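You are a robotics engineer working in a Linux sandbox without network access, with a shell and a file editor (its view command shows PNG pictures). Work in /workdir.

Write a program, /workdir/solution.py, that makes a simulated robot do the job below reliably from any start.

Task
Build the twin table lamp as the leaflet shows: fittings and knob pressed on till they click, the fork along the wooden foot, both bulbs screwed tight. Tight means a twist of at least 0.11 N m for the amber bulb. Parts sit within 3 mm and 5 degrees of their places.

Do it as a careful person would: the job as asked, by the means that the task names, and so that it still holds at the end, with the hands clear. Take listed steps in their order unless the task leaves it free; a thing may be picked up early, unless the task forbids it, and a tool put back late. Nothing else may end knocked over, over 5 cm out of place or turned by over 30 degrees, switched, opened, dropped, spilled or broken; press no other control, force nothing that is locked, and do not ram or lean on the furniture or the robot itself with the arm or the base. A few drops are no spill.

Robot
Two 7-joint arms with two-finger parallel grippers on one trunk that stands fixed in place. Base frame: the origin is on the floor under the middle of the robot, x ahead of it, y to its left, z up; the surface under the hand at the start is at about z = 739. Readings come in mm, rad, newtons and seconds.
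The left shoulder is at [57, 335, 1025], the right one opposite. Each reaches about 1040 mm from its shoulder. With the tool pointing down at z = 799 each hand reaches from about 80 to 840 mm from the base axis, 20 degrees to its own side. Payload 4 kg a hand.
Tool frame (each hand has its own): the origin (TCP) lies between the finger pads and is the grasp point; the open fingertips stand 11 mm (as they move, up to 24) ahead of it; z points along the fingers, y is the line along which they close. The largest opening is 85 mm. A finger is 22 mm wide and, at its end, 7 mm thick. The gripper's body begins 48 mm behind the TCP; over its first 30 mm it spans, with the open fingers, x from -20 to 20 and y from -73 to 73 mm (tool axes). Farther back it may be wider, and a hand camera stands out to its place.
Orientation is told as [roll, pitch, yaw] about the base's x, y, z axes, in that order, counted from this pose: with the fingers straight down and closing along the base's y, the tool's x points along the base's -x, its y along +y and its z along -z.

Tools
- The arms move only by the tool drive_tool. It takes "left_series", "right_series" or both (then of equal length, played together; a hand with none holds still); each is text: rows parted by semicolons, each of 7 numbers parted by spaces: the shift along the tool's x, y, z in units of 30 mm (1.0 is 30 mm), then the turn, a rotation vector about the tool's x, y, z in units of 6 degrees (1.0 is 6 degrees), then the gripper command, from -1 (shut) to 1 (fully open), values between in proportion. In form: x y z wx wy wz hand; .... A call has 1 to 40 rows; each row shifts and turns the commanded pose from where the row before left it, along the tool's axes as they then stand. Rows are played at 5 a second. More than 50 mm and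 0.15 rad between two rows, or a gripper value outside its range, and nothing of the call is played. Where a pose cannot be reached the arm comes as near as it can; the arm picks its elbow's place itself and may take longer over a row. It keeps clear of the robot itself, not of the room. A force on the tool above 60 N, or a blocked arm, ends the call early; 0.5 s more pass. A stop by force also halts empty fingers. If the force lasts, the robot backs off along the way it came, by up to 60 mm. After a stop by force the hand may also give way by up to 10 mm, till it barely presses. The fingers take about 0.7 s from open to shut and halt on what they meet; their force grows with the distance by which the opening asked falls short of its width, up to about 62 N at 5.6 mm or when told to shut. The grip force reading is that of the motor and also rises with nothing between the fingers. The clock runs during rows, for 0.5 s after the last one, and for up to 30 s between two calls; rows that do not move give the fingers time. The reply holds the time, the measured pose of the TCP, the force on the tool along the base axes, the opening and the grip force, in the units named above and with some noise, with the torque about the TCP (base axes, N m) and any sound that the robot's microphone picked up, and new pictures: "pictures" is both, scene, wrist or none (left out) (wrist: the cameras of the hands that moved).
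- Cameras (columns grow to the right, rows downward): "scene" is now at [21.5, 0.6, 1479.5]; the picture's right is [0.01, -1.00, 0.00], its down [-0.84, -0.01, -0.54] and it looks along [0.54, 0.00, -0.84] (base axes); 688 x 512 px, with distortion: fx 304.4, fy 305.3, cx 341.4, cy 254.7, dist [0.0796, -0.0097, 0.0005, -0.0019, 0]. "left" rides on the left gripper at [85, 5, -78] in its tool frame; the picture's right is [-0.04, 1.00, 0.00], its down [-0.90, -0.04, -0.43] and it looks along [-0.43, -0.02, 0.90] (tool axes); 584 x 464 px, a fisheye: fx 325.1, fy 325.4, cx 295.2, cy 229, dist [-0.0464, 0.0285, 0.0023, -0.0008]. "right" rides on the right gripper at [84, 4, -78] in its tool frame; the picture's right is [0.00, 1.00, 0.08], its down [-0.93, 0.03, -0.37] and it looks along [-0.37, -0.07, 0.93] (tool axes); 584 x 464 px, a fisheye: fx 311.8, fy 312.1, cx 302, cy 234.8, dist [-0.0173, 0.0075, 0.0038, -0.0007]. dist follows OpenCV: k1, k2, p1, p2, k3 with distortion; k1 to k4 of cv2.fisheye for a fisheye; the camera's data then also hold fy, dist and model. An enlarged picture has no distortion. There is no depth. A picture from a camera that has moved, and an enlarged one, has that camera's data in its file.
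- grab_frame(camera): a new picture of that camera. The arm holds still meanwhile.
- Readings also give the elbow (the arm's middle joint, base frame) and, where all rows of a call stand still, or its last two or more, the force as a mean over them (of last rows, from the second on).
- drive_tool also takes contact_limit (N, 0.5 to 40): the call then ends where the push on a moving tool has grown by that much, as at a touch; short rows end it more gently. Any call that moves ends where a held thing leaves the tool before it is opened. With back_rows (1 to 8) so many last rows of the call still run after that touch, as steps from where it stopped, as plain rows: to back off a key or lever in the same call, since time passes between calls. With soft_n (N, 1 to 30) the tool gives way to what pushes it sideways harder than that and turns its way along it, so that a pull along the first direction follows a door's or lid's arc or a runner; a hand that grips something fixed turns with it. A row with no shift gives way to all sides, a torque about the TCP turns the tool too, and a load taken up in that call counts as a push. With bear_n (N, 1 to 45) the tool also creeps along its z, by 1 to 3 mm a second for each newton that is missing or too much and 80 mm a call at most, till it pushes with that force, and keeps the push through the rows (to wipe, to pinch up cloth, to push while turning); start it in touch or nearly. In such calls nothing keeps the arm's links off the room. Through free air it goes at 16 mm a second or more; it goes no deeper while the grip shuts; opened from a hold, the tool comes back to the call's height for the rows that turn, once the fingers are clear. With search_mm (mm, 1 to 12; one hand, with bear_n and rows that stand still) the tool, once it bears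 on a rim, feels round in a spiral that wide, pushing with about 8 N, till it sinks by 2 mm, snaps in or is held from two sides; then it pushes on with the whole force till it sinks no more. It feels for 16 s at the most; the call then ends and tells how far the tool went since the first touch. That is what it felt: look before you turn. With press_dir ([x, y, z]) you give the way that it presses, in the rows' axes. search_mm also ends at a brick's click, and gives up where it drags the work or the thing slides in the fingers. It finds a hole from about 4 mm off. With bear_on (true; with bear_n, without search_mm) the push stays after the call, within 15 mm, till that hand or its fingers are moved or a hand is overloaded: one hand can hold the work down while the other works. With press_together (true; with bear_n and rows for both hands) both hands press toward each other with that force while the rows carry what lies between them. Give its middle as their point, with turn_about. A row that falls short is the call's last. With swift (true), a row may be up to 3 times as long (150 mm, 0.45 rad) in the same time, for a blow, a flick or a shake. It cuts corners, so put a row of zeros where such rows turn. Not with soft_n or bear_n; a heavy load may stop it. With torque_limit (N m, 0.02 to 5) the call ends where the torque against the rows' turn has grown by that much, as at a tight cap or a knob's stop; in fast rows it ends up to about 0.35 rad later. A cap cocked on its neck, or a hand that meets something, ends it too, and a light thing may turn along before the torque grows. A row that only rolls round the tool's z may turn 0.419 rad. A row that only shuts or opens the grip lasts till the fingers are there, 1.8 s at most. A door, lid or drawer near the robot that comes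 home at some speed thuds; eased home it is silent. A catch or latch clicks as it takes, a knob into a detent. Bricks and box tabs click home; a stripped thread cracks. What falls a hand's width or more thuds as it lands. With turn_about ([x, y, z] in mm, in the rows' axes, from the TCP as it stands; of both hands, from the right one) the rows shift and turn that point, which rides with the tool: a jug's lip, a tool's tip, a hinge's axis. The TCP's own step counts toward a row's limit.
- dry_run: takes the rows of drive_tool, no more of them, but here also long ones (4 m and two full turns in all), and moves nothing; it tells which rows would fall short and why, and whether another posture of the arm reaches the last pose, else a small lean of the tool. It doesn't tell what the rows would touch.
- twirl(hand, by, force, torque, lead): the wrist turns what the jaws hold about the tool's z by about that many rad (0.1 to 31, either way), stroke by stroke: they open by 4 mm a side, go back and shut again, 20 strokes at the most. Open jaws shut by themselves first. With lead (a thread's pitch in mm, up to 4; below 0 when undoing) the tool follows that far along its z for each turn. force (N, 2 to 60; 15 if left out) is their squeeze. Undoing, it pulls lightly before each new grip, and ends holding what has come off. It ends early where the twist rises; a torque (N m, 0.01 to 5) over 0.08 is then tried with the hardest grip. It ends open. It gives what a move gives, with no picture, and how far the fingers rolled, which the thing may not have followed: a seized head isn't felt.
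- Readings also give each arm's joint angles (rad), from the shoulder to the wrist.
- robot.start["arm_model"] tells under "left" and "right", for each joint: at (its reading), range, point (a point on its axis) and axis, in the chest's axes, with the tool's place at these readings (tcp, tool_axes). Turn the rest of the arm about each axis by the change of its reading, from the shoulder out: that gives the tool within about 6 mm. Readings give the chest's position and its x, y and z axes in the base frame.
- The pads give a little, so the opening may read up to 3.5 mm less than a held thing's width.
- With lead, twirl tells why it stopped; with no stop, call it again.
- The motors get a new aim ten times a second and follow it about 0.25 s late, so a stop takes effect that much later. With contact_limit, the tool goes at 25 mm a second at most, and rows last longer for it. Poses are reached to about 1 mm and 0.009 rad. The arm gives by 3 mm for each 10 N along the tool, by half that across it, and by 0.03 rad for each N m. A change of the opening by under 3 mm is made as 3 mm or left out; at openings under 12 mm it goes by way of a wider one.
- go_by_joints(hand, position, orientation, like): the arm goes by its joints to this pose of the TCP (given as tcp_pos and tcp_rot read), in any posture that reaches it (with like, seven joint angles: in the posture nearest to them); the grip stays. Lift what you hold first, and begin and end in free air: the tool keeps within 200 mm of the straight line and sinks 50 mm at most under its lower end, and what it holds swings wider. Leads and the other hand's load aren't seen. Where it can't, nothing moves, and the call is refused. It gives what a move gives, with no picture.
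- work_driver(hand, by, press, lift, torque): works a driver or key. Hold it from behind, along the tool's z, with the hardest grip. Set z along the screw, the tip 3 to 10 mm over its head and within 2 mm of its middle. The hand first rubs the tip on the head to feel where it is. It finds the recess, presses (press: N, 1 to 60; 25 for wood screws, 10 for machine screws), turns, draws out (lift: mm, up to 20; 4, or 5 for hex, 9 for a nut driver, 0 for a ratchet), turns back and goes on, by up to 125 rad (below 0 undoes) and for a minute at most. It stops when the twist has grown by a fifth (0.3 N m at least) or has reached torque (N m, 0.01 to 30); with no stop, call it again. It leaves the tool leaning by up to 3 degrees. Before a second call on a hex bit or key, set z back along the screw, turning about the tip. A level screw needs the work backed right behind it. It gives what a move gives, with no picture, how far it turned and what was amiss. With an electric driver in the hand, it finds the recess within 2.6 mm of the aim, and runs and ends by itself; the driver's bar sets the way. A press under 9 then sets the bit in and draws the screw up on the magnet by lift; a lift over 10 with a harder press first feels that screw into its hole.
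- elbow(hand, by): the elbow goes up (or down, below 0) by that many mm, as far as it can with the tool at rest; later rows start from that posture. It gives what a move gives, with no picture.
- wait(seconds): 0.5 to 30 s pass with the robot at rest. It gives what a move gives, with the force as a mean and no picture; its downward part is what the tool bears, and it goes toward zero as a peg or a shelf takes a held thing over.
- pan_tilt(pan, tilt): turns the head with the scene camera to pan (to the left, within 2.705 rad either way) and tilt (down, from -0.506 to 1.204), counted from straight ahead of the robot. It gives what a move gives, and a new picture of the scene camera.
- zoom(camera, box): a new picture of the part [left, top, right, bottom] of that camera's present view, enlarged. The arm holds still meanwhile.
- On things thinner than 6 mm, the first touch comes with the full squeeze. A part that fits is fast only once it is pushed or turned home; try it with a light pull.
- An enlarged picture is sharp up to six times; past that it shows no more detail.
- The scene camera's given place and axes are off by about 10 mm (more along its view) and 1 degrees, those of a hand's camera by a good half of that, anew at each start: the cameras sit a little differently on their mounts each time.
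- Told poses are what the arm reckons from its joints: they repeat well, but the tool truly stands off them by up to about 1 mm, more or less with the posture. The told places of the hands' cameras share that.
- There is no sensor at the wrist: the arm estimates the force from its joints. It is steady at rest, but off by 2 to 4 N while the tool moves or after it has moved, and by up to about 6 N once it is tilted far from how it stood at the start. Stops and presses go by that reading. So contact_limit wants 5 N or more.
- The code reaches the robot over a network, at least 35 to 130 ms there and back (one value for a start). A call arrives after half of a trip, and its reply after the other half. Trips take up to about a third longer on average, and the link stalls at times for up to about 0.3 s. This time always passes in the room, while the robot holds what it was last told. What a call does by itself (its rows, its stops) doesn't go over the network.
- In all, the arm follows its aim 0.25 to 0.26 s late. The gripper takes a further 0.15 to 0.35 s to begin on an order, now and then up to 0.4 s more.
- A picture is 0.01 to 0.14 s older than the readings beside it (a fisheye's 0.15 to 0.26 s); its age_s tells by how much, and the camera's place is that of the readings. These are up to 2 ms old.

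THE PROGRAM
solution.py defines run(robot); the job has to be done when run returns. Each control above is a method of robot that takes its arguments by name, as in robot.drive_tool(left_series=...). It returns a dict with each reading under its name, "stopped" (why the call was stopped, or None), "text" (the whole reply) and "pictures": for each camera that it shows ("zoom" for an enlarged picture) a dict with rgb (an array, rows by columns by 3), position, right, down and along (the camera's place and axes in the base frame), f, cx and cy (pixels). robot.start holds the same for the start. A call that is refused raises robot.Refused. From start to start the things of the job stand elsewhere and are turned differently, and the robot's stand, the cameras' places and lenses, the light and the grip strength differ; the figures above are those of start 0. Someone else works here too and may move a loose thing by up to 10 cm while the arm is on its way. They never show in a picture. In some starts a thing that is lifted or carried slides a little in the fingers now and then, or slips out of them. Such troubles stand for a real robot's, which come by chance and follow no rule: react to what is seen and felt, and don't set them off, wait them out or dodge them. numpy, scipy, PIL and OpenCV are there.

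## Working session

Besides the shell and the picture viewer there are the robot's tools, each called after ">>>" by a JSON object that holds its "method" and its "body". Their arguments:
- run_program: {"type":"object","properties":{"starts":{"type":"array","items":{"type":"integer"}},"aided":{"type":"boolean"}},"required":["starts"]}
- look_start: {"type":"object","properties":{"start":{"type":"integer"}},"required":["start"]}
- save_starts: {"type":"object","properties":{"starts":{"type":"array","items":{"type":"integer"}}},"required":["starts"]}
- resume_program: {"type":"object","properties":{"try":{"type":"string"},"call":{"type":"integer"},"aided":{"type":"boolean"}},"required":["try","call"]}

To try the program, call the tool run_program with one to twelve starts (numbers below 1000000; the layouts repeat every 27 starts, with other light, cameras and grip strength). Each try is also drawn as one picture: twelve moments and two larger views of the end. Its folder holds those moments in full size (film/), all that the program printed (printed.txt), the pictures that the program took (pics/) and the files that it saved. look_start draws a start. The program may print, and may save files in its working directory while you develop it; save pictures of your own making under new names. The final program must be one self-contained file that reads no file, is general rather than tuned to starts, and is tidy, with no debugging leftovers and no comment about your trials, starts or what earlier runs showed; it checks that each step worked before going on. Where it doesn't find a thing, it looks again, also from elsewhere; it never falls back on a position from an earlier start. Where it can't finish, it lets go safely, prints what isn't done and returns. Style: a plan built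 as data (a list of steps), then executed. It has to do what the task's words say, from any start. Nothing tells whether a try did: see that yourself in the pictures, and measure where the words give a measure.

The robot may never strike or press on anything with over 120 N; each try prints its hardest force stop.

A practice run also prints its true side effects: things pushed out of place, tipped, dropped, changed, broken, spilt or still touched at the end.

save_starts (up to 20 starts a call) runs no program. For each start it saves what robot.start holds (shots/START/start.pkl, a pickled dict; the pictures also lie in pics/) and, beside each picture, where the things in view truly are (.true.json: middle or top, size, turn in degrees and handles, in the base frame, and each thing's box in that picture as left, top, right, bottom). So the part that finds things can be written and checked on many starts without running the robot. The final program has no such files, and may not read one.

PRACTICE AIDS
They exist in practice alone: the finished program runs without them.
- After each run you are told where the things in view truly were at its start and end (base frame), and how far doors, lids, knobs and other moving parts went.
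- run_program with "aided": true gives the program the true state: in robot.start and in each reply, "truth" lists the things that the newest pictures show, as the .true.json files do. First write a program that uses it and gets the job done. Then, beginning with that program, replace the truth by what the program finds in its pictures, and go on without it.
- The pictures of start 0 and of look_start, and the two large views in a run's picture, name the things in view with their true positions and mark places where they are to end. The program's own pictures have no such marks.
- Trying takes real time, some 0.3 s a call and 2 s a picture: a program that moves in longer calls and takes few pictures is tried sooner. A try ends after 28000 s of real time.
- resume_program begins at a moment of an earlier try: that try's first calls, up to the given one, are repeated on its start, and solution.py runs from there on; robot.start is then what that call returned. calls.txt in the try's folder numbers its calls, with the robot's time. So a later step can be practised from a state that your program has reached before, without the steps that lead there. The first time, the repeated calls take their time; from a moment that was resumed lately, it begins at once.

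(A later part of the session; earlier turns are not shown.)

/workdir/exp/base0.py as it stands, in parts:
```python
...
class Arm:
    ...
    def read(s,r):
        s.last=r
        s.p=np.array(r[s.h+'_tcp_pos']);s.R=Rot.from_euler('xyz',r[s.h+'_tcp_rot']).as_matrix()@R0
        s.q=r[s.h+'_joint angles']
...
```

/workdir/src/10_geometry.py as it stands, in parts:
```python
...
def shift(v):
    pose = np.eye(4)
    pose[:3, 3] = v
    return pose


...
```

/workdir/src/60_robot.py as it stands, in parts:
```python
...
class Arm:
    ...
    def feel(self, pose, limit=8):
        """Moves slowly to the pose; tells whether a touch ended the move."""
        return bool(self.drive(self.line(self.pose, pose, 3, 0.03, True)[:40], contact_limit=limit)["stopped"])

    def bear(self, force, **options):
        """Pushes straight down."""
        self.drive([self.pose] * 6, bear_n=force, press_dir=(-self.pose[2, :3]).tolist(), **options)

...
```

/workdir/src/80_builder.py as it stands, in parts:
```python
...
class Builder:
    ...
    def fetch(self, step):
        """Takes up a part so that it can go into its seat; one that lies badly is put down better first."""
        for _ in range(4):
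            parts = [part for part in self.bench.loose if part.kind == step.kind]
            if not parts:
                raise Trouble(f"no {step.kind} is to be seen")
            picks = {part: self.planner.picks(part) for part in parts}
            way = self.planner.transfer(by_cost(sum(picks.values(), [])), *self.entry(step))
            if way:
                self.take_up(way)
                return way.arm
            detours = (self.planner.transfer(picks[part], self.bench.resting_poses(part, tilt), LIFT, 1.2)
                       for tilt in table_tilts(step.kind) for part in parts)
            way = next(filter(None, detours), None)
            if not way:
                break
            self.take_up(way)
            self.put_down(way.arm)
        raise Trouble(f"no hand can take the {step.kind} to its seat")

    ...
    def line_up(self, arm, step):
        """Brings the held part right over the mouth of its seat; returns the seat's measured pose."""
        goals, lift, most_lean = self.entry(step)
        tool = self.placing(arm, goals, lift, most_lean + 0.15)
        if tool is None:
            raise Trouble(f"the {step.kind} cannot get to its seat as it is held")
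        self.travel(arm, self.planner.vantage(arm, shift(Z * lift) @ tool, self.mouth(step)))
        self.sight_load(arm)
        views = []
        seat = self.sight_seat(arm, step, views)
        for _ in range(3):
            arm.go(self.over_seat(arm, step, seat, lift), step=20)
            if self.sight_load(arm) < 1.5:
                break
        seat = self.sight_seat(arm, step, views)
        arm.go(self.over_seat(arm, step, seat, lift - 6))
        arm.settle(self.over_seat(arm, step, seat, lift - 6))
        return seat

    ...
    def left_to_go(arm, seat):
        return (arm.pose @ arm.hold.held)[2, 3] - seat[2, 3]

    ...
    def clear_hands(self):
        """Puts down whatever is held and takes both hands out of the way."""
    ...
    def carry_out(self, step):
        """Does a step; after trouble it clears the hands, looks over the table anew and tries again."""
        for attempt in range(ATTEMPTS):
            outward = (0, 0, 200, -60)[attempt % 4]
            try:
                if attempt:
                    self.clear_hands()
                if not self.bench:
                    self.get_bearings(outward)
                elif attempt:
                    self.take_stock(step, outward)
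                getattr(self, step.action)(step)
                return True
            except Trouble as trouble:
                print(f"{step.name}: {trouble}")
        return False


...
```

```bash
cd /workdir && cat src/30_view.py src/40_fit.py src/45_search.py src/47_calibrate.py; cat tools/lg.sh
```

```text
# ---------------------------------------------------------------- pictures

# Ranges of redness and blueness (counted from the table's) and of brightness, all on a log scale.
COLOURS = {
    "pale": [(0.05, 0.35), (0.0, 0.38), (4.2, 9)],
    "black": [(0.04, 0.38), (-0.05, 0.38), (0, 4.65)],
    "red": [(0.7, 9), (-0.5, 0.5), (0, 9)],
    "amber": [(0.38, 0.8), (-9, -0.18), (4.2, 9)],
    "brass": [(0.1, 0.6), (-9, -0.05), (4.2, 9)],
    "brown": [(0.32, 0.68), (-0.22, 0.15), (4.1, 5.0)],
}


class Lens:
    """One of the robot's cameras, with the correction that takes its told pose to its true one."""

    def __init__(self):
        self.fix = np.eye(4)
        self.table_tint = np.zeros(2)


def told_pose(picture):
    pose = frame(picture["right"], picture["down"], picture["along"], picture["position"])
    pose[:3, :3] = Rotation.from_matrix(pose[:3, :3]).as_matrix()
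    return pose


def sample(image, pixels):
    """The image's values at an array of pixel positions; zero outside it."""
    flat = pixels.reshape(-1, 2).astype(np.float32)
    padded = np.resize(flat, (len(flat) // 1000 + 1, 1000, 2))
    values = cv2.remap(image, padded, None, cv2.INTER_LINEAR)
    return values.reshape(-1, *image.shape[2:])[:len(flat)].reshape(pixels.shape[:-1] + image.shape[2:])


class View:
    """An enlarged picture. Screens are the (shape, pose) pairs of the robot that may stand before things."""

    def __init__(self, picture, lens, screens=()):
        self.rgb = np.ascontiguousarray(picture["rgb"], np.uint8)
        self.told, self.lens, self.screens = told_pose(picture), lens, list(screens)
        self.f, self.centre = picture["f"], np.array([picture["cx"], picture["cy"]])
        self.size = np.array(self.rgb.shape[1::-1])

    @property
    def pose(self):
        return self.told @ self.lens.fix

    @property
    def eye(self):
        return self.pose[:3, 3]

    def project(self, points):
        local = apply(inverse(self.pose), points)
        return local[..., :2] / np.maximum(local[..., 2:], 1e-3) * self.f + self.centre

    def shows(self, points):
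        pixels = self.project(points)
        return ((pixels > 2) & (pixels < self.size - 3)).all(-1)

    def grain(self, point):
        """The size of a pixel at that point."""
        return max(apply(inverse(self.pose), point)[2], 1) / self.f

    def on_level(self, pixels, height):
        """Where the rays through the pixels meet a level plane."""
        flat = (np.asarray(pixels, float) - self.centre) / self.f
        rays = np.concatenate([flat, np.ones_like(flat[..., :1])], -1) @ self.pose[:3, :3].T
        return self.eye + rays * (height - self.eye[2]) / np.minimum(rays[..., 2:], -1e-3)

    def silhouette(self, things):
        """A mask of where the (shape, pose) pairs stand in the picture."""
        mask = np.zeros(self.rgb.shape[:2], np.uint8)
        for shape, pose in things:
            for hull in shape.hulls:
                pixels = np.clip(self.project(apply(pose, hull.points[hull.vertices])), -1e4, 1e4).round().astype(np.int32)
                cv2.fillConvexPoly(mask, cv2.convexHull(pixels), 1)
        return mask

    @cached_property
    def clear(self):
        """A mask of the pixels that the robot does not cover."""
        return 1 - cv2.dilate(self.silhouette(self.screens), np.ones((15, 15))).astype(np.float32)

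    @cached_property
    def tint(self):
        """Redness, blueness and brightness of each pixel."""
        red, green, blue = cv2.split(np.log(cv2.GaussianBlur(self.rgb.astype(np.float32), (0, 0), 1) + 12))
        return np.dstack([red - green, blue - green, (red + green + blue) / 3])

    @lru_cache(maxsize=32)
    def likeness(self, colour):
        """How well each pixel has the named colour, from 0 to 1."""
        tint = self.tint - np.float32([*self.lens.table_tint, 0])
        if colour == "table":
            margin = np.minimum(0.03 + 0.2 * length(self.lens.table_tint) - length(tint[..., :2]), tint[..., 2] - 3.9)
        else:
            low, high = np.float32(COLOURS[colour]).T
            margin = np.min(cv2.split(np.minimum(tint - low, high - tint)), 0)
        return np.clip(0.5 + margin / 0.05, 0, 1).astype(np.float32) * self.clear

    @cached_property
    def tone(self):
        """The picture on a scale on which steps count about alike in dark and bright places."""
        return cv2.GaussianBlur(np.log(self.rgb.astype(np.float32) + 30), (0, 0), 0.8)

    @cached_property
    def edges(self):
        """Thin edges, as vectors of twice their normal's angle."""
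        gx, gy = (cv2.Sobel(self.tone, cv2.CV_32F, *order) / 8 for order in ((1, 0), (0, 1)))
        double = np.dstack([(gx * gx - gy * gy).sum(2), 2 * (gx * gy).sum(2)])
        strength = np.sqrt(length(double))
        half = np.arctan2(double[..., 1], double[..., 0]) / 2
        normal, pixels = np.dstack([np.cos(half), np.sin(half)]), np.dstack(np.indices(half.shape)[::-1])
        crest = (strength >= sample(strength, pixels + normal)) & (strength >= sample(strength, pixels - normal))
        return (unit(double) * (crest * edge_weight(strength))[..., None]).astype(np.float32)

    @lru_cache(maxsize=32)
    def spread_edges(self, blur):
        return cv2.GaussianBlur(self.edges, (0, 0), blur) * np.float32(2.5 * blur)


def edge_weight(strength):
    return strength ** 2 / (strength ** 2 + 0.04 ** 2)


# ---------------------------------------------------------------- fitting shapes to pictures

CREDIBLE = 0.38  # the merit from which a fit is believed


def in_sight(points, view, screens):
    """Which of the points lie in the picture with none of the (shape, pose) screens before them."""
    seen = view.shows(points)
    near_robot = sample(view.clear, view.project(points)) < 1
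    for things, doubtful in ((screens, True), (view.screens, near_robot)):
        for shape, pose in things:
            back, asked = inverse(pose), seen & doubtful
            if asked.any():
                seen[asked] = ~shape.hides(apply(back, points[asked]), apply(back, view.eye))
    return seen


def seen_outline(shape, pose, view, screens=()):
    """The visible outline: points, tangents, and directions across the line of sight."""
    points, tangents = shape.outline(apply(inverse(pose), view.eye), 1.5 if shape.radius < 30 else 2.5)
    points, tangents = apply(pose, points), tangents @ pose[:3, :3].T
    across = np.cross(tangents, unit(points - view.eye))
    seen = in_sight(points, view, [(shape, pose), *screens]) & (length(across) > 0.25)
    return points[seen], tangents[seen], unit(across[seen])


def best_shift(shape, pose, views, shifts, slack, screens=()):
    """The pose, among the shifted ones, whose outline lies best on edges, and its score."""
    total, count = np.zeros(len(shifts)), 20
    for view in views:
        points, tangents, _ = seen_outline(shape, pose, view, screens)
        if len(points):
            a, b = unit(view.project(points + 0.1 * tangents) - view.project(points)).T
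            blur = min(max(1.0, round(2 * slack / view.grain(points.mean(0))) / 2), 20)
            edges = sample(view.spread_edges(blur), view.project(points + shifts[:, None]))
            total += np.minimum((edges * np.column_stack([b * b - a * a, -2 * a * b])).sum(2), 1).sum(1)
            count += len(points)
    best = int(np.argmax(total))
    return shift(shifts[best]) @ pose, total[best] / count


def match_edges(shape, pose, view, reach, screens=()):
    """For each outline point: the direction across it, how far that way an edge lies, and its weight."""
    points, tangents, across = seen_outline(shape, pose, view, screens)
    if not len(points):
        return points, across, np.zeros(0), np.zeros(0)
    grain = view.grain(points.mean(0))
    reach = max(reach, 1.5 * grain)
    steps = np.arange(-int(2 * reach / grain) - 2, int(2 * reach / grain) + 3) * grain / 2
    lines = points[:, None] + across[:, None] * steps[:, None]
    sideways = np.cross(unit(points - view.eye), across)[:, None] * grain
    tone = np.mean([sample(view.tone, view.project(lines + k * sideways)) for k in (-2, 0, 2)], 0)
    slope = length(tone[:, 2:] - tone[:, :-2])
    before, here, after = slope[:, :-2], slope[:, 1:-1], slope[:, 2:]
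    weight = edge_weight(here) * (here >= before) * (here > after)
    pick = np.arange(len(points)), np.argmax(weight * here ** 0.3 * np.exp(-(steps[2:-2] / reach) ** 2), 1)
    bend = np.maximum(2 * here - before - after, 1e-6)[pick]
    offset = steps[2:-2][pick[1]] + np.clip((after - before)[pick] / (2 * bend), -1, 1) * grain / 2
    return points, across, offset, weight[pick]


def refine(shape, pose, views, freedom, screens=(), reaches=(2.0, 1.2, 0.8, 0.5)):
    """Fits the pose to edges; returns it with the share of the outline that edges bear out.

    Each row of freedom is a motion (shift, rotation vector) of the size by which the pose may be off.
    """
    moved, support = np.zeros(len(freedom)), 0.0
    for reach in reaches:
        points, across, offset, weight = map(np.concatenate, zip(*(
            match_edges(shape, pose, view, reach, screens) for view in views)))
        if len(points) < 12:
            return pose, 0.0
        middle = apply(pose, shape.middle)
        slopes = np.hstack([across, np.cross(points - middle, across)]) @ freedom.T
        step = np.zeros(len(freedom))
        for tolerance in reach * np.array([1, 0.6, 0.4, 0.3]):
            trust = weight / (1 + ((offset - slopes @ step) / tolerance) ** 2) ** 2
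            step = np.linalg.solve((slopes.T * trust) @ slopes + np.eye(len(step)), (slopes.T * trust) @ offset - moved)
        moved += step
        motion = step @ freedom
        pose = shift(motion[:3]) @ turn(motion[3:], middle) @ pose
        support = float(np.mean(weight * (np.abs(offset - slopes @ step) < max(reach, 0.5))))
    return pose, support


def freedom(*sizes, axes=np.eye(4)):
    """Motions along and about three axes, of the given six sizes."""
    return np.diag(sizes) @ np.kron(np.eye(2), axes[:3, :3].T)


def colour_match(shape, pose, views, screens=()):
    """The share of the shape's visible surface that has its colour in the pictures."""
    points, normals, colours = shape.skin(4 if shape.radius < 50 else 7)
    points, normals = apply(pose, points), normals @ pose[:3, :3].T
    matches = [np.zeros(1)]
    for view in views:
        seen = (normals * unit(view.eye - points)).sum(1) > 0.3
        seen[seen] = in_sight(points[seen], view, [(shape, pose), *screens])
        matches += [sample(view.likeness(colour), view.project(points[seen & (colours == colour)]))
                    for colour in set(colours[seen])]
    return float(np.concatenate(matches).mean())


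def locate(shape, guesses, views, moves, screens=(), span=6.0, plane=(X, Y)):
    """Searches a plane round the guessed poses and fits the best; returns the pose and its merit, from 0 to 1."""
    if not views:
        return guesses[0], 0.0
    step = max(span / 8, 0.7)
    shifts = grid(*[spaced(-span, span, step)] * 2) @ np.array(plane)
    pose, _ = best_of(best_shift(shape, guess, views, shifts, 0.7 * step, screens) for guess in guesses)
    finest = np.clip(1.5 * max(view.grain(apply(pose, shape.middle)) for view in views), 0.5, 1.2)
    pose, support = refine(shape, pose, views, moves, screens, np.geomspace(max(1.5 * step, 1.5), finest, 4))
    return pose, support * np.sqrt(colour_match(shape, pose, views, screens))


def best_of(fits):
    return max(fits, key=lambda fit: fit[1])


def swivelled(shape, pose, axis, turns):
    """The pose turned about the shape's middle by each of the angles."""
    return [turn(axis * by, apply(pose, shape.middle)) @ pose for by in turns]


# ---------------------------------------------------------------- searching the table

def overlaps(shape, pose, things):
    """Whether much of the shape lies in or on one of the (shape, pose) things."""
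    points = apply(pose, shape.skin(5)[0])
    return any(other.encloses(apply(inverse(at), points), 2).mean() > 0.3 for other, at in things
               if length(apply(at, other.middle) - points.mean(0)) < other.radius + shape.radius)


class Volume:
    """What wide pictures from many sides show of the space over the table, on a raster."""
    CELL, COUNT = 5.0, (181, 281, 32)

    def __init__(self, views, table):
        self.views, self.table = views, table
        self.corner = np.array([200, -700, table + self.CELL / 2])
        self.seen = self.gather([view.clear for view in views])
        self.shares = {}

    def gather(self, images):
        total = np.zeros(self.COUNT, np.float32)
        for view, image in zip(self.views, images):
            camera = np.array([[view.f, 0, view.centre[0]], [0, view.f, view.centre[1]], Z]) @ inverse(view.pose)[:3]
            for level in range(self.COUNT[2]):
                plane = frame(Y * self.CELL, X * self.CELL, Z, self.corner + Z * self.CELL * level)[:, [0, 1, 3]]
                total[..., level] += cv2.warpPerspective(image, camera @ plane, self.COUNT[1::-1],
                                                         flags=cv2.INTER_LINEAR | cv2.WARP_INVERSE_MAP)
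        return total

    def share(self, colour):
        """For each cell, the share of the pictures that show this colour there."""
        if colour not in self.shares:
            self.shares[colour] = self.gather([view.likeness(colour) for view in self.views]) / (self.seen + 0.5)
        return self.shares[colour]

    @cached_property
    def solid(self):
        """The cells through which hardly any picture shows the table, as far as they stand on it."""
        return np.cumprod(self.share("table") * (self.seen + 0.5) < 0.6 + 0.08 * self.seen, 2).astype(bool)

    @cached_property
    def backdrop(self):
        """Where the table ends or something as large as a leaflet covers it."""
        return ndimage.maximum_filter(ndimage.minimum_filter(self.solid[..., 0], 33), 35)

    def heights(self):
        """How high things stand over each cell of the table. Tape is left out, and the leaflets lean back."""
        heights = self.solid.sum(2) * self.CELL
        heights = np.where(heights > 35, heights, ndimage.grey_opening(heights, 4))
        return np.where(self.backdrop, np.cumsum(self.backdrop, 0) * self.CELL * 1.6, heights)

    def hunches(self, shape, turns, screens):
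        """Poses, turned in one of the given ways, at which the shape's colours fill it and end at its sides."""
        points, normals, colours = (values[::len(values) // 150 + 1] for values in shape.skin(5))
        outer = (((points - shape.middle) * normals).sum(1) > 0) & (shape.distance(points + 8 * normals) > 6)
        names, numbers, counts = np.unique(colours, return_inverse=True, return_counts=True)
        shares = np.pad([self.share(name) for name in names], [(0, 0)] + [(25, 25)] * 3, "edge")
        strides = np.array(shares.strides) // shares.itemsize
        filled = ndimage.uniform_filter(self.share(names[counts.argmax()]), (int(shape.radius / 8),) * 2 + (1,))
        cells = np.argwhere((filled > 0.35) & ~self.backdrop[..., None])
        rise = (cells[:, 2] + 0.5) * self.CELL + shape.lowest(turns[0] @ shift(-shape.middle))
        cells = cells[(rise > -4) & (rise < 40)]
        for other, pose in screens:
            local = apply(inverse(pose), self.corner + cells * self.CELL)
            taken = length(local - other.middle) < other.radius + 4
            taken[taken] = other.encloses(local[taken], 4)
            cells = cells[~taken]
        scores = np.zeros((len(cells), len(turns)))
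        for column, turned in zip(scores.T, turns):
            for depth, weight, used in ((-2, 1.5, slice(None)), (8, -1, outer & (abs(normals @ turned[2, :3]) < 0.7))):
                steps = np.round(apply(turned, points - shape.middle + depth * normals) / self.CELL).astype(int)
                offsets = (np.column_stack([numbers, steps + 25]) @ strides)[used]
                column += weight * shares.ravel()[(cells @ strides[1:])[:, None] + offsets].mean(1)
        for _ in range(5 if len(turns) > 1 else 10):
            if scores.size and scores.max() > 0.4:
                best = scores.max(1).argmax()
                for way in np.argsort(-scores[best])[:4]:
                    yield shift(self.corner + cells[best] * self.CELL) @ turns[way] @ shift(-shape.middle)
                scores[length((cells - cells[best])[:, :2]) * self.CELL < 0.8 * shape.radius] = 0

    def views_of(self, point, screens=()):
        """The nearest pictures that show the point."""
        views = [view for view in self.views if in_sight(point[None], view, screens)[0]]
        return sorted(views, key=lambda view: length(view.eye - point))[:8]

    def find(self, kind, shape, screens):
        """The pose of one more part of this kind, and how well the pictures bear it out."""
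        rough = []
        for tilt in REST_TILTS[kind]:
            for pose in self.hunches(shape, rest_turns(kind, tilt), screens):
                views = self.views_of(apply(pose, shape.middle), screens)
                if len(views) > 1 and not overlaps(shape, pose, screens):
                    rough.append((*best_shift(shape, pose, views, grid(*[spaced(-4, 4, 2)] * 3), 1.5), views))
        fits = [(None, 0.0)]
        for pose, _, views in sorted(rough, key=lambda fit: -fit[1])[:6]:
            pose, support = refine(shape, pose, views, freedom(3, 3, 3, 0, 0, 0.2), screens, (shape.radius / 20, 2, 1.5, 1.2))
            odd = int(pose[2, 2] < -0.9) + (kind != "fork" and abs(shape.lowest(pose) - self.table) > 4)
            if not overlaps(shape, pose, screens):
                fits.append((pose, support * np.sqrt(colour_match(shape, pose, views, screens)) * 0.85 ** odd))
        return best_of(fits)


# ---------------------------------------------------------------- calibration on the wooden foot

def learn_table_colour(views, table):
    points = grid(spaced(280, 760, 15), spaced(-450, 450, 15), [table])
    for lens in {view.lens for view in views}:
        tints = [sample(view.tint, view.project(points[in_sight(points, view, ())]))
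                 for view in views if view.lens is lens]
        lens.table_tint = np.median(np.vstack(tints), 0)[:2]


def showing_whole(shape, pose, views):
    return [view for view in views if in_sight(apply(pose, shape.skin(15)[0]), view, ()).mean() > 0.85]


def apparent_pose(shape, rough, view):
    """The pose that fits one picture alone, whatever that camera's errors, and its merit."""
    way = unit(apply(rough, shape.middle) - view.eye)
    guesses = [shift(way * depth) @ pose for depth in (-16, 0, 16) for pose in swivelled(shape, rough, Z, (-0.07, 0, 0.07))]
    pose, _ = locate(shape, guesses, [view], freedom(15, 15, 15, 0.02, 0.02, 0.08), span=18)
    return locate(shape, [pose], [view], freedom(10, 10, 10, 0.03, 0.03, 0.05), span=0)


def rough_foot(shape, volume):
    """Where the foot about is, while the cameras are not yet calibrated, and the merit of that."""
    fits = [(None, 0.0)]
    for pose in list(volume.hunches(shape, rest_turns("foot", 0), ()))[::4]:
        for view in showing_whole(shape, pose, volume.views_of(pose[:3, 3]))[:2]:
            seen, merit = best_of(apparent_pose(shape, guess, view) for guess in swivelled(shape, pose, Z, (0, np.pi)))
            middle = view.on_level(view.project(apply(seen, shape.middle)), volume.table + shape.middle[2])
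            fits.append((shift(middle) @ turn(Z * heading(seen[:3, 0])) @ shift(-shape.middle), merit))
    return best_of(fits)


def calibrate(shape, rough, views):
    """Sets the lenses' corrections so that all pictures agree about the foot.

    Returns the foot's pose and its size as a multiple of the shape's, or None if the pictures disagree.
    """
    lenses = list(dict.fromkeys(view.lens for view in views))
    fits = {view: apparent_pose(shape, rough, view) for view in showing_whole(shape, rough, views)}
    sightings = {view: inverse(view.pose) @ pose for view, (pose, merit) in fits.items() if merit > CREDIBLE}

    def unpack(values):
        fixes = {lens: shift(5 * fix[:3]) @ turn(fix[3:] / 100) for lens, fix in zip(lenses, values[5:].reshape(-1, 6))}
        return shift(values[:3]) @ rough @ turn(Z * values[3] / 100), 1 + values[4] / 100, fixes

    def misfit(values):
        foot, growth, fixes = unpack(values)
        errors = [values[5:]]
        for view, seen in sightings.items():
            due, ray = inverse(view.told @ fixes[view.lens]) @ foot, apply(seen, shape.middle) * growth
            off = apply(due, shape.middle * growth) - ray
            off -= 0.6 * unit(ray) * (off @ unit(ray))
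            errors += [off / (0.3 + 0.0015 * length(ray)), rotation_vector(due @ inverse(seen)) / 0.01]
        return np.concatenate(errors)

    if any(sum(view.lens is lens for view in sightings) < 5 for lens in lenses):
        return None
    result = least_squares(misfit, np.zeros(5 + 6 * len(lenses)), loss="soft_l1")
    if np.abs(result.fun).mean() > 1.5:
        return None
    foot, growth, fixes = unpack(result.x)
    for lens in lenses:
        lens.fix = fixes[lens]
    return foot, growth


d=${1:-$(ls -d /workdir/runs/*|tail -1)}; grep -v -E '^ #[0-9]+ [rl] t [^a-z]*gap [^a-z]*$|every row is in reach' $d/log.txt | cut -c1-${2:-200}
```

```bash
cd /workdir && awk '/STEP screw_in first bulb/{p=1} p' runs/014_start4/log.txt | grep -v 'dry_run\|^found' | grep -v '^ #[0-9]* [lr] t ' | cut -c1-260 | head -150
```

```text
STEP screw_in first bulb call 394 cpu 120
way 195 right cost 3.9 width 36 lean 30 -41 [736.4 -176. 772.1] [433.3 -96.8 975.3]
fit sight bulb [397] d [3.6 -1. -0. ] rot [-0. 0. -5.4] m 0.80
fit sight bulb [399] d [0.3 -0.9 -0. ] rot [0. -0. -0.1] m 0.75
 #400 r {'contact_limit': 8} t 624.9 [736. -175.7 771.7] F [0. -0.6 -0.4] gap 48.4 J [-0.3 0.6 1.2] 1237 
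fit sight_load bulb [403] d [0.4 0.5 1.3] rot [0. 0.3 -0. ] m 0.57
fit sight_load bulb [406] d [-0.4 -0.7 -0.3] rot [0. 1.2 -0. ] m 0.67
fit sight_seat holder [407] d [-0.1 1.2 0.1] rot [0. 0. 0.] m 0.74
fit sight_load bulb [409] d [0.5 0.4 0.4] rot [0. 1.1 -0. ] m 0.69
fit sight_seat holder [407, 410] d [-0. 1. 0.] rot [0. 0. 0.] m 0.62
togo 19.6 side [0.1 0.1]
 #412 r {'contact_limit': 6} t 642.6 [435.3 -96.9 982.6] F [1.5 -0.1 1.7] gap 35.1 J [-0.5 1.8 -0.7] 1333 stopped in row 8 (right hand): TOUCH 
togo 6.4 side [0. 1.1]
fit check_seat bulb [415] d [2.1 -1.6 8.1] rot [0.2 0.3 -0. ] m 0.77
fit sight_seat holder [417] d [0.7 0.6 0. ] rot [0. 0. 0.] m 0.70
fit check_seat bulb [418] d [1. -1.7 4.7] rot [0. 0.1 0. ] m 0.96
 #420 r {'contact_limit': 8} t 655.9 [426.4 -91.7 978.8] F [0. 0.2 0. ] gap 51.6 J [0. 1.2 -0.1] 1417 
 #421 twirl r {'hand': 'right', 'by': 20, 'force': 20, 'torque': 0.2, 'lead': 2.8} t 730.2 [424.9 -90.9 975.4] F [0.3 0.2 0.1] gap 51.6 J [-0.3 1.2 -1.1] 1411 the twist at the wrist rose to the torque asked for ['fingers rolled: 13.317', 'strokes: 7', 'stopped
fit check_seat bulb [423] d [-1. 0.3 -0.2] rot [0.2 -0.1 -0. ] m 0.95
STEP screw_in second bulb call 423 cpu 124
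way 143 right cost 6.2 width 36 lean 8 -63 [659.8 -9.9 773.9] [555. -113.9 970.9]
fit sight bulb [426] d [-2.5 -1.1 0. ] rot [-0. 0. 6.9] m 0.69
fit sight bulb [428] d [-0.5 0.3 -0. ] rot [0. 0. -0.2] m 0.68
 #429 r {'contact_limit': 8} t 746.5 [661.1 -9.2 774.6] F [0.2 0.7 -0.3] gap 47.6 J [-0.1 1.2 1.6] 1189 
fit sight_load bulb [432] d [0.2 0.3 0.6] rot [0. 0.7 -0. ] m 0.56
fit sight_load bulb [435] d [-0.3 -0. -0.2] rot [0. 0.7 -0. ] m 0.54
fit sight_load bulb [435] d [1.3 -0. -2.7] rot [0. 4.2 0. ] m 0.64
fit sight_seat holder [436] d [0. -0.3 0.4] rot [0. 0. 0.] m 0.83
fit sight_load bulb [438] d [-0.1 -0.1 0.4] rot [0. -0.1 -0. ] m 0.57
fit sight_seat holder [436, 439] d [-0.2 -0.1 0.6] rot [0. 0. 0.] m 0.76
togo 20.0 side [-0.2 0.2]
 #441 r {'contact_limit': 6} t 761.4 [540.5 -89.6 979. ] F [-0.1 1.6 0.6] gap 35.1 J [0.7 1.5 1. ] 1262 stopped in row 8 (right hand): TOUCH 
togo 7.7 side [0.2 0. ]
fit check_seat bulb [444] d [0.7 -1.9 7.3] rot [1.3 0.5 0. ] m 0.79
fit sight_seat holder [446] d [-0.3 -0. 0.1] rot [0. 0. 0.] m 0.83
fit check_seat bulb [447] d [-1. -1. 4.5] rot [0.1 0.2 0. ] m 0.96
 #449 r {'contact_limit': 8} t 776.3 [549. -102.2 980.1] F [0. 0.1 1. ] gap 51.6 J [-0.2 1.3 0.3] 1367 
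 #451 twirl r {'hand': 'right', 'by': 20, 'force': 20, 'torque': 0.2, 'lead': 2.8} t 849.7 [547.6 -102.3 974.3] F [1.2 0.7 0.2] gap 51.9 J [-0. 1.3 -0.1] 1369 the twist at the wrist rose to the torque asked for ['fingers rolled: 13.596', 'strokes: 7', 'stopped
fit check_seat bulb [453] d [0.3 0.3 -0.1] rot [0.1 -0.3 0. ] m 0.96
STEP set_on first shade call 453 cpu 128
way 615 right cost 0.3 width 56 lean 0 0 [489.2 148.1 809.3] [425.3 -92.1 977.2]
fit sight shade [460] d [-0.6 0.1 -0.1] rot [0. 0. 0.] m 0.75
fit sight shade [462] d [0.4 -0. -0. ] rot [0. 0. 0.] m 0.72
 #463 r {'contact_limit': 8} t 866.7 [488.5 148.9 808.6] F [-0.6 0.4 0. ] gap 67.6 J [0.1 1.1 -0.1] 1248 
fit sight_load shade [467] d [-0.9 1.6 0.4] rot [-0.1 -0.3 -0. ] m 0.66
fit sight_load shade [470] d [0.5 -0. 0.3] rot [0.1 0.1 -0. ] m 0.78
fit sight_seat holder [471] d [-0. 0.7 0.2] rot [0. 0. 0.] m 0.67
fit sight_load shade [473] d [-0.3 -0.2 -0.1] rot [-0. -0. 0.] m 0.76
fit sight_seat holder [471, 474] d [-0. 0.7 0.3] rot [0. 0. 0.] m 0.75
togo 77.0 side [-0.1 -0.7]
 #476 r {'contact_limit': 6} t 887.4 [425.5 -91. 977.7] F [0.2 0.9 2.9] gap 54.8 J [-0. 1.1 -0. ] 1418 
togo -0.3 side [0. 0.1]
fit check_seat shade [479] d [0.2 0.4 -0.3] rot [0. 0.2 0. ] m 0.81
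STEP set_on second shade call 479 cpu 135
way 198 None
way 198 left cost 0.9 width 56 lean 8 8 [722.7 201.1 810.6] [423.7 120.7 810.6]
fit sight shade [503] d [1.3 0.6 -0. ] rot [0. 0. 0.] m 0.72
fit sight shade [505] d [-0.8 -0.8 -0. ] rot [0. 0. 0.] m 0.63
 #506 l {'contact_limit': 8} t 912.2 [723. 201.6 810.1] F [-2.6 -2.5 -1.4] gap 68.4 J [0.7 1.1 -0.6] 1219 
fit sight_load shade [509] d [0.3 -0.2 0.1] rot [-0. -0.4 0. ] m 0.45
fit sight_load shade [509] d [0.3 -0.2 0.1] rot [-0. -0.4 0. ] m 0.45
 #512 l {'contact_limit': 5} t 924.6 [543.1 105.7 810.5] F [-0.7 -1.8 -0.2] gap 54.8 J [0.8 0.8 -0.6] 1299 stopped in row 14 (left hand): TOUCH 
way 415 None
way 415 left cost 0.3 width 56 lean 0 0 [545. 105. 809.3] [425. 120. 809.3]
fit sight shade [537] d [-0.2 -0.3 -0. ] rot [0. 0. 0.] m 0.68
fit sight shade [539] d [0.2 -0.1 -0. ] rot [0. 0. 0.] m 0.71
 #540 l {'contact_limit': 8} t 947.2 [544.9 105.2 809.2] F [-1.2 -2.8 -3.2] gap 67.6 J [0.7 1. -0.5] 1274 
fit sight_load shade [543] d [-0.1 -0.3 0.3] rot [-0. -0.2 0. ] m 0.55
fit sight_load shade [543] d [-0.2 -0.3 0.4] rot [-0. -0.2 0. ] m 0.54
 #546 l {'contact_limit': 5} t 959.0 [424.7 119.5 809.4] F [-3.2 -3.2 0.4] gap 54.8 J [0.8 0.8 -0.7] 1332 
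way 417 None
way 417 left cost 0.3 width 56 lean 0 0 [425. 120. 809.3] [425. 120. 809.3]
fit sight shade [571] d [0.1 -1.2 -0.1] rot [0. 0. 0.] m 0.69
fit sight shade [573] d [0.1 -0.1 -0.1] rot [0. 0. 0.] m 0.76
 #574 l {'contact_limit': 8} t 983.0 [425.6 118.6 809.4] F [-0.5 -1.7 -2.3] gap 67.6 J [0.8 0.8 -0.7] 1332 
fit sight_load shade [577] d [0.1 0.8 0.8] rot [-0.1 0.1 0. ] m 0.65
 #580 l {'contact_limit': 5} t 993.8 [425.9 119.7 809.7] F [-2.3 -0.6 -1.7] gap 54.8 J [0.8 0.8 -0.7] 1331 
way 417 None
way 417 left cost 0.3 width 56 lean 0 0 [425. 120. 809.3] [425. 120. 809.3]
fit sight shade [605] d [0.3 -0.6 -0.1] rot [0. 0. 0.] m 0.70
fit sight shade [607] d [0.3 0.2 -0. ] rot [0. 0. 0.] m 0.70
 #608 l {'contact_limit': 8} t 1018.0 [426.1 119.2 809.4] F [-2.3 -2.3 -1.7] gap 67.6 J [0.7 0.8 -0.7] 1332 
fit sight_load shade [611] d [-0.2 0.3 0.5] rot [0.1 -0.2 -0. ] m 0.67
 #614 l {'contact_limit': 5} t 1028.3 [425.3 118.9 809.9] F [-0.9 -1.6 1. ] gap 54.8 J [0.8 0.8 -0.7] 1333 
TROUBLE no hand can take the shade to its seat
fit update foot [644, 648] d [-0.2 0.1 -0.1] rot [0. 0. 0.2] m 0.75
fit follow_fork ? [644, 650] d [0.1 0.2 0.1] rot [0. 0. -0.2] m 0.74
fit update shade [650, 646] d [-0.1 0.2 -0.3] rot [-0.6 -0.2 0. ] m 0.16
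way 417 None
way 417 left cost 0.3 width 56 lean 0 0 [424.9 119.1 809.3] [425. 120. 809.3]
fit sight shade [692] d [-0.4 -0.3 -0.1] rot [0. 0. 0.] m 0.72
fit sight shade [694] d [0.1 0.2 -0. ] rot [0. 0. 0.] m 0.75
 #695 l {'contact_limit': 8} t 1158.2 [424.4 119.3 809.8] F [-1.5 -0.7 -1. ] gap 68.4 J [1. 1. -0.9] 1285 
fit sight_load shade [698] d [-0.1 0.2 0.1] rot [0.1 -0.3 -0. ] m 0.68
 #701 l {'contact_limit': 5} t 1168.8 [424.6 121.2 809.8] F [-0.4 -3.7 -1.3] gap 54.8 J [1. 1. -0.9] 1289 stopped in row 14 (left hand): TOUCH 
way 417 None
way 417 left cost 0.3 width 56 lean 0 0 [425. 120. 809.3] [425. 120. 809.3]
fit sight shade [726] d [-0.2 0.3 -0.1] rot [0. 0. 0.] m 0.70
fit sight shade [728] d [0.1 0. -0.1] rot [0. 0. 0.] m 0.71
 #729 l {'contact_limit': 8} t 1193.1 [425.3 121.2 808.7] F [0.8 -0.7 -1.2] gap 67.6 J [1. 1. -0.9] 1287 
fit sight_load shade [733] d [0.7 -0.2 1.2] rot [0.2 0.2 -0. ] m 0.73
 #736 l {'contact_limit': 5} t 1204.4 [424.8 120.4 809.3] F [-2.9 -2.2 0.3] gap 54.8 J [1. 1. -0.9] 1289 
way 417 None
way 417 left cost 0.3 width 56 lean 0 0 [425. 120. 809.3] [425. 120. 809.3]
fit sight shade [761] d [-0.5 0.3 -0.1] rot [0. 0. 0.] m 0.69
fit sight shade [763] d [-0.2 0.1 -0. ] rot [0. 0. 0.] m 0.73
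 #764 l {'contact_limit': 8} t 1228.0 [424.3 120.2 809.1] F [-0.8 -1.2 -1.4] gap 67.6 J [1. 1. -0.9] 1289 
fit sight_load shade [767] d [-0. 0.2 0.5] rot [0.1 -0.2 -0. ] m 0.69
 #770 l {'contact_limit': 5} t 1238.7 [424.2 120.3 809.5] F [-1.9 -1. 0.7] gap 54.8 J [1. 1. -0.9] 1292 stopped in row 14 (left hand): TOUCH 
way 417 None
way 417 left cost 0.3 width 56 lean 0 0 [425. 120. 809.3] [425. 120. 809.3]
fit sight shade [795] d [-0.3 -0.3 -0.1] rot [0. 0. 0.] m 0.75
fit sight shade [797] d [0.3 0.2 -0.1] rot [0. 0. 0.] m 0.72
 #798 l {'contact_limit': 8} t 1261.5 [424.6 120.3 809.4] F [-1.4 -1.3 -1.9] gap 67.6 J [1. 1. -0.9] 1290 
fit sight_load shade [801] d [-0.3 0.3 0.5] rot [-0. -0.3 -0. ] m 0.70
 #804 l {'contact_limit': 5} t 1271.8 [424.4 120.8 809.6] F [-0.7 -2. -0.2] gap 54.8 J [1. 1. -0.9] 1291 
TROUBLE no hand can take the shade to its seat
fit update foot [834, 842] d [-0.5 0.4 -0.5] rot [0. 0. -0.1] m 0.61
fit follow_fork ? [834, 842] d [0.2 -0.9 1.2] rot [0. 0. 0.5] m 0.63
fit update shade [834, 842] d [-0.6 -1.2 -1.9] rot [-1.3 0.9 -0. ] m 0.19
way 421 right cost 0.3 width 56 lean 0 0 [425.7 120.6 809.3] [548.3 -102.8 977.8]
fit sight shade [863] d [-1.1 0.3 -0. ] rot [0. 0. 0.] m 0.73
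fit sight shade [865] d [1.1 -0.2 -0.1] rot [0. 0. 0.] m 0.67
 #866 r {'contact_limit': 8} t 1396.4 [424.8 121. 809.8] F [0.6 -0.1 0.4] gap 68.4 J [-0.4 1. 0.2] 1287 
fit sight_load shade [870] d [-0.6 0.6 0.7] rot [-0. -0.2 0. ] m 0.67
fit sight_load shade [873] d [-0. 0. -0.] rot [0. -0. -0.] m 0.77
fit sight_seat holder [874] d [-0.1 0. -0.1] rot [0. 0. 0.] m 0.74
fit sight_load shade [876] d [0.1 -0.4 -0.1] rot [0. 0.1 -0. ] m 0.76
fit sight_seat holder [874, 877] d [-0.1 0. 0. ] rot [0. 0. 0.] m 0.79
togo 77.1 side [0.1 0.1]
 #879 r {'contact_limit': 6} t 1417.7 [548.6 -102.3 977.3] F [0.1 -0.9 -0.4] gap 55.1 J [-0.3 1.3 0.3] 1362 
togo -0.6 side [0.1 0.5]
fit check_seat shade [882] d [0.8 -0.5 -0.8] rot [-0.1 0.1 0. ] m 0.83
STEP straighten fork call 882 cpu 262
fit straighten foot [884] d [-0.3 -0.4 0.2] rot [0. 0. 0.2] m 0.83
fit follow_fork ? [884] d [0.6 0.3 -1.4] rot [0. 0. -0.5] m 0.80
END cpu 263
```

```bash
cd /workdir && grep dry_run runs/014_start4/log.txt | grep -v 'every row' | cut -c1-220 | awk '{$1="";print}' | sed 's/[0-9]\+/N/g' | sort | uniq -c | sort -rn | head; awk '/STEP press_on cap/{p=1} /STEP press_on second holder/{p=0} p' runs/014_start4/log.txt | grep -v 'dry_run\|^found' | grep -v '^ #[0-9]* [lr] t ' | cut -c1-330 | head -70
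```

```text
    102  dry_run r right hand would fall short: row N, N, N, N, N, N (row N: the arm would meet the other arm; short by N.N mm and N.N rad; another posture of the arm reaches the last pose)
     24  dry_run r right hand would fall short: row N, N, N, N (row N: the arm would meet the other arm; short by N.N mm and N.N rad; another posture of the arm reaches the last pose)
     15  dry_run r right hand would fall short: row N, N, N, N, N, N, N (row N: the arm would meet the other arm; short by N.N mm and N.N rad; another posture of the arm reaches the last pose)
     14  dry_run r right hand would fall short: row N, N, N (row N: the arm would meet the other arm; short by N.N mm and N.N rad; no clear posture reaches the last pose from here; it does with the tool turned by [N
     12  dry_run r right hand would fall short: row N, N, N, N, N, N, N, N (row N: the arm would meet the other arm; short by N.N mm and N.N rad; another posture of the arm reaches the last pose)
     12  dry_run r right hand would fall short: row N, N, N (row N: the arm would meet the other arm; short by N.N mm and N.N rad; no clear posture reaches the last pose from here; it does with the tool turned by [
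      8  dry_run r right hand would fall short: row N, N, N (row N: the arm would meet the other arm; short by N.N mm and N.N rad; no clear posture reaches the last pose from here; it does with the tool turned by
      8  dry_run l left hand would fall short: row N, N (row N: the arm would meet the other arm; short by N.N mm and N.N rad; no clear posture reaches the last pose from here; it does with the tool turned by [-N.N,
      7  dry_run r right hand would fall short: row N, N, N, N, N, N, N, N, N, N (row N: the arm would meet the other arm; short by N.N mm and N.N rad; another posture of the arm reaches the last pose)
      6  dry_run r right hand would fall short: row N, N, N (row N: the arm would meet the other arm; short by N.N mm and N.N rad; another posture of the arm reaches the last pose)
STEP press_on cap call 198 cpu 69
way 95 None
way 95 right cost 0.6 width 27 lean -8 -8 [646.8 -142.5 770.6] [336.7 -209.1 770.6]
fit sight cap [235] d [0.7 0. -0. ] rot [0. 0. 0.] m 0.65
fit sight cap [237] d [0.2 0.2 -0. ] rot [0. 0. 0.] m 0.67
 #238 r {'contact_limit': 8} t 315.9 [648.2 -141.8 770.5] F [1.1 0.8 0.2] gap 40.3 J [0.6 1.3 0.4] 1203 
fit sight_load cap [241] d [0.2 0.8 0.8] rot [0. 0.2 -0. ] m 0.65
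 #244 r {'contact_limit': 5} t 330.8 [335.8 76.9 770.5] F [-0.1 -0.1 1.5] gap 26.7 J [0.5 1. -0.3] 1279 
way 320 right cost 0.6 width 27 lean 0 0 [335. 75. 769.4] [488.5 -87. 916.2]
fit sight cap [250] d [-0. -0.3 -0. ] rot [0. 0. 0.] m 0.60
fit sight cap [252] d [0. -0.4 -0. ] rot [0. 0. 0.] m 0.58
 #253 r {'contact_limit': 8} t 349.1 [335.7 73.3 769.2] F [-1. 0.7 1.4] gap 39.1 J [0.6 0.8 -0.4] 1304 
fit sight_load cap [257] d [-0.1 0.3 0.6] rot [0. 0. -0.] m 0.63
fit sight_load cap [260] d [-0.7 -0.7 0.1] rot [0. 0. -0.] m 0.67
fit sight_seat fork [261] d [0.5 -0.2 0.2] rot [0. 0. 0.] m 0.89
fit sight_load cap [263] d [0.1 0.4 0.6] rot [0. -0.1 -0. ] m 0.66
fit sight_seat fork [261, 264] d [0.6 -0.2 0.2] rot [0. 0. 0.] m 0.84
togo 14.7 side [0.3 0.1]
 #267 r {'contact_limit': 6} t 364.9 [489.5 -85.7 926.7] F [0. 0.2 0.7] gap 26.7 J [0.3 1.1 -0.3] 1374 stopped in row 5 (right hand): TOUCH 
togo 9.0 side [0.7 -0.3]
 #268 r {'bear_n': 9, 'search_mm': 4} t 382.6 [486.3 -96.7 917.1] F [6.9 3.2 4.7] gap 26.7 J [0.3 1. -0.3] 1378 ['the right tool went since the first touch: [-3.0, -10.7, -1.0]', 'heard: snap']
 #269 r {'bear_n': 1} t 384.4 [486.3 -96.6 917.1] F [7.7 3.9 1. ] gap 26.7 J [0.3 1. -0.3] 1378 
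togo -0.6 side [-7.2 7.7]
 #270 r {'bear_n': 12} t 386.1 [486.4 -96.4 917.1] F [5.2 2.1 11.7] gap 26.7 J [0.3 1. -0.3] 1378 
 #271 r {'bear_n': 1} t 387.9 [486.2 -96.9 917.1] F [7.5 4.3 0.8] gap 26.7 J [0.3 1. -0.3] 1378 
togo -0.6 side [-7.4 7.9]
fit check_seat cap [274] d [1. -3.3 11.3] rot [0.2 -0.1 0. ] m 0.23
TROUBLE the cap does not show in its seat
fit update foot [323, 302] d [-0.2 -5.4 0. ] rot [0. 0. -5.3] m 0.40
fit follow_fork ? [323, 302] d [0.3 0.1 -0.2] rot [0. 0. 0.4] m 0.80
fit update cap [323, 302] d [0.3 0.2 -0.7] rot [0.9 -1.8 -0. ] m 0.72
fit sight cap [330] d [-0.4 -0.8 -0. ] rot [0. 0. 0.] m 0.62
fit sight cap [332] d [1. 0.1 -0. ] rot [0. 0. 0.] m 0.66
 #333 r {'contact_limit': 8} t 526.7 [486.7 -97.8 916.6] F [0.5 -0.8 0.5] gap 38.9 J [-0.1 1. -0. ] 1387 
 #336 r {'bear_n': 12} t 531.2 [487.6 -96.9 915.6] F [-3. 0.2 12.4] gap 26.7 J [-0.1 1. -0. ] 1386 
 #337 r {'bear_n': 22} t 533.0 [487.8 -96.7 915.5] F [-4. -1.1 20.7] gap 26.7 J [-0.1 1. -0. ] 1386 
 #338 r {'bear_n': 32} t 534.7 [488. -96.7 915.5] F [-6.8 -3. 32.8] gap 26.7 J [-0.1 1. -0. ] 1387 
 #339 r {'bear_n': 45} t 536.5 [489. -96.2 912.4] F [-9.3 -2.8 44.8] gap 26.4 J [-0.1 1. -0. ] 1386 
 #340 r {'bear_n': 1} t 538.2 [488.3 -96.5 912.4] F [0.2 2.4 1.2] gap 26.4 J [-0.1 1. -0. ] 1386 
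togo -4.0 side [1.7 0.1]
fit check_seat cap [343] d [0.1 -0.7 -0.3] rot [-0.3 0.7 -0. ] m 0.62
STEP press_on first holder call 343 cpu 115
way 283 right cost 0.3 width 28 lean 0 0 [427.5 -325. 793.3] [425.4 -91.3 944. ]
fit sight holder [346] d [-1. -0.3 -0. ] rot [0. 0. 0.] m 0.85
fit sight holder [348] d [0.4 0. -0. ] rot [0. 0. 0.] m 0.85
 #349 r {'contact_limit': 8} t 552.5 [427.7 -325.1 793.3] F [0.6 -0.3 0.3] gap 39.1 J [-0.2 0.5 0.2] 1381 
fit sight_load holder [352] d [-0.4 0.3 0.2] rot [-0.1 -0.6 -0. ] m 0.71
fit sight_load holder [355] d [-0.3 0.2 -0.1] rot [-0. -0.2 -0. ] m 0.73
fit sight_seat fork [356] d [-0.1 -0.8 0.1] rot [0. 0. 0.] m 0.89
fit sight_load holder [358] d [-0.2 -0.1 0.3] rot [0. -0.2 -0. ] m 0.73
fit sight_seat fork [356, 359] d [-0.1 -0.8 0.2] rot [0. 0. 0.] m 0.85
togo 18.0 side [0.1 -0.2]
 #362 r {'contact_limit': 6} t 566.7 [425.2 -90.9 955.2] F [0.7 -0.1 0.2] gap 28.1 J [0. 1.1 -0.1] 1416 stopped in row 6 (right hand): TOUCH 
togo 10.5 side [-0.4 -0.6]
 #363 r {'bear_n': 12} t 568.5 [424.9 -90.8 950.5] F [-2.9 -2.2 9.7] gap 28.1 J [0. 1. -0.1] 1414 
 #364 r {'bear_n': 22} t 570.2 [424.7 -90.3 948.4] F [-5. -4. 21.3] gap 28.1 J [0. 1. -0.1] 1414 
 #365 r {'bear_n': 32} t 572.0 [425.4 -90. 943.8] F [-7.9 -4.2 30.3] gap 28.1 J [0. 1. -0.1] 1413 ['heard: snap']
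 #366 r {'bear_n': 1} t 573.7 [426.2 -90.5 944.5] F [0.9 1.1 0. ] gap 28.1 J [0. 1. -0.1] 1413 
togo -0.2 side [0.7 -0.6]
fit check_seat holder [369] d [-0.2 0.3 0.6] rot [-1.1 2.4 -0. ] m 0.83
```

```bash
cd /workdir && python - <<'EOF'
import re
p='src/80_builder.py';s=open(p).read()
s=s.replace('''            picks = {part: self.planner.picks(part) for part in parts}
''','''            self.clear_hands()
            picks = {part: self.planner.picks(part) for part in parts}
''')
s=s.replace('''        for _ in range(3):
            seat = self.line_up(arm, step)
            start = arm.pose
            arm.feel(shift(-Z * (self.left_to_go(arm, seat) + 1.5)) @ start, limit=6)
            if within < self.left_to_go(arm, seat) < 25:
                arm.bear(9, search_mm=4)
                arm.bear(1)
''','''        for attempt in range(3):
            seat = self.line_up(arm, step)
            start = arm.pose
            arm.feel(shift(-Z * (self.left_to_go(arm, seat) + 1.5)) @ start, limit=6)
            if within < self.left_to_go(arm, seat) < 25:
                arm.bear(12)
                arm.bear(1)
            if within < self.left_to_go(arm, seat) < 25 and attempt:
                arm.bear(9, search_mm=3)
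                arm.bear(1)
''')
open(p,'w').write(s)
EOF
sh tools/build.sh dbg; cat tools/build.sh
```

```text
cd /workdir; cat src/*.py > solution.py; for f in "$@"; do cat exp/$f.py >> solution.py; done; python3 -c "import ast;ast.parse(open('/workdir/solution.py').read())"
```

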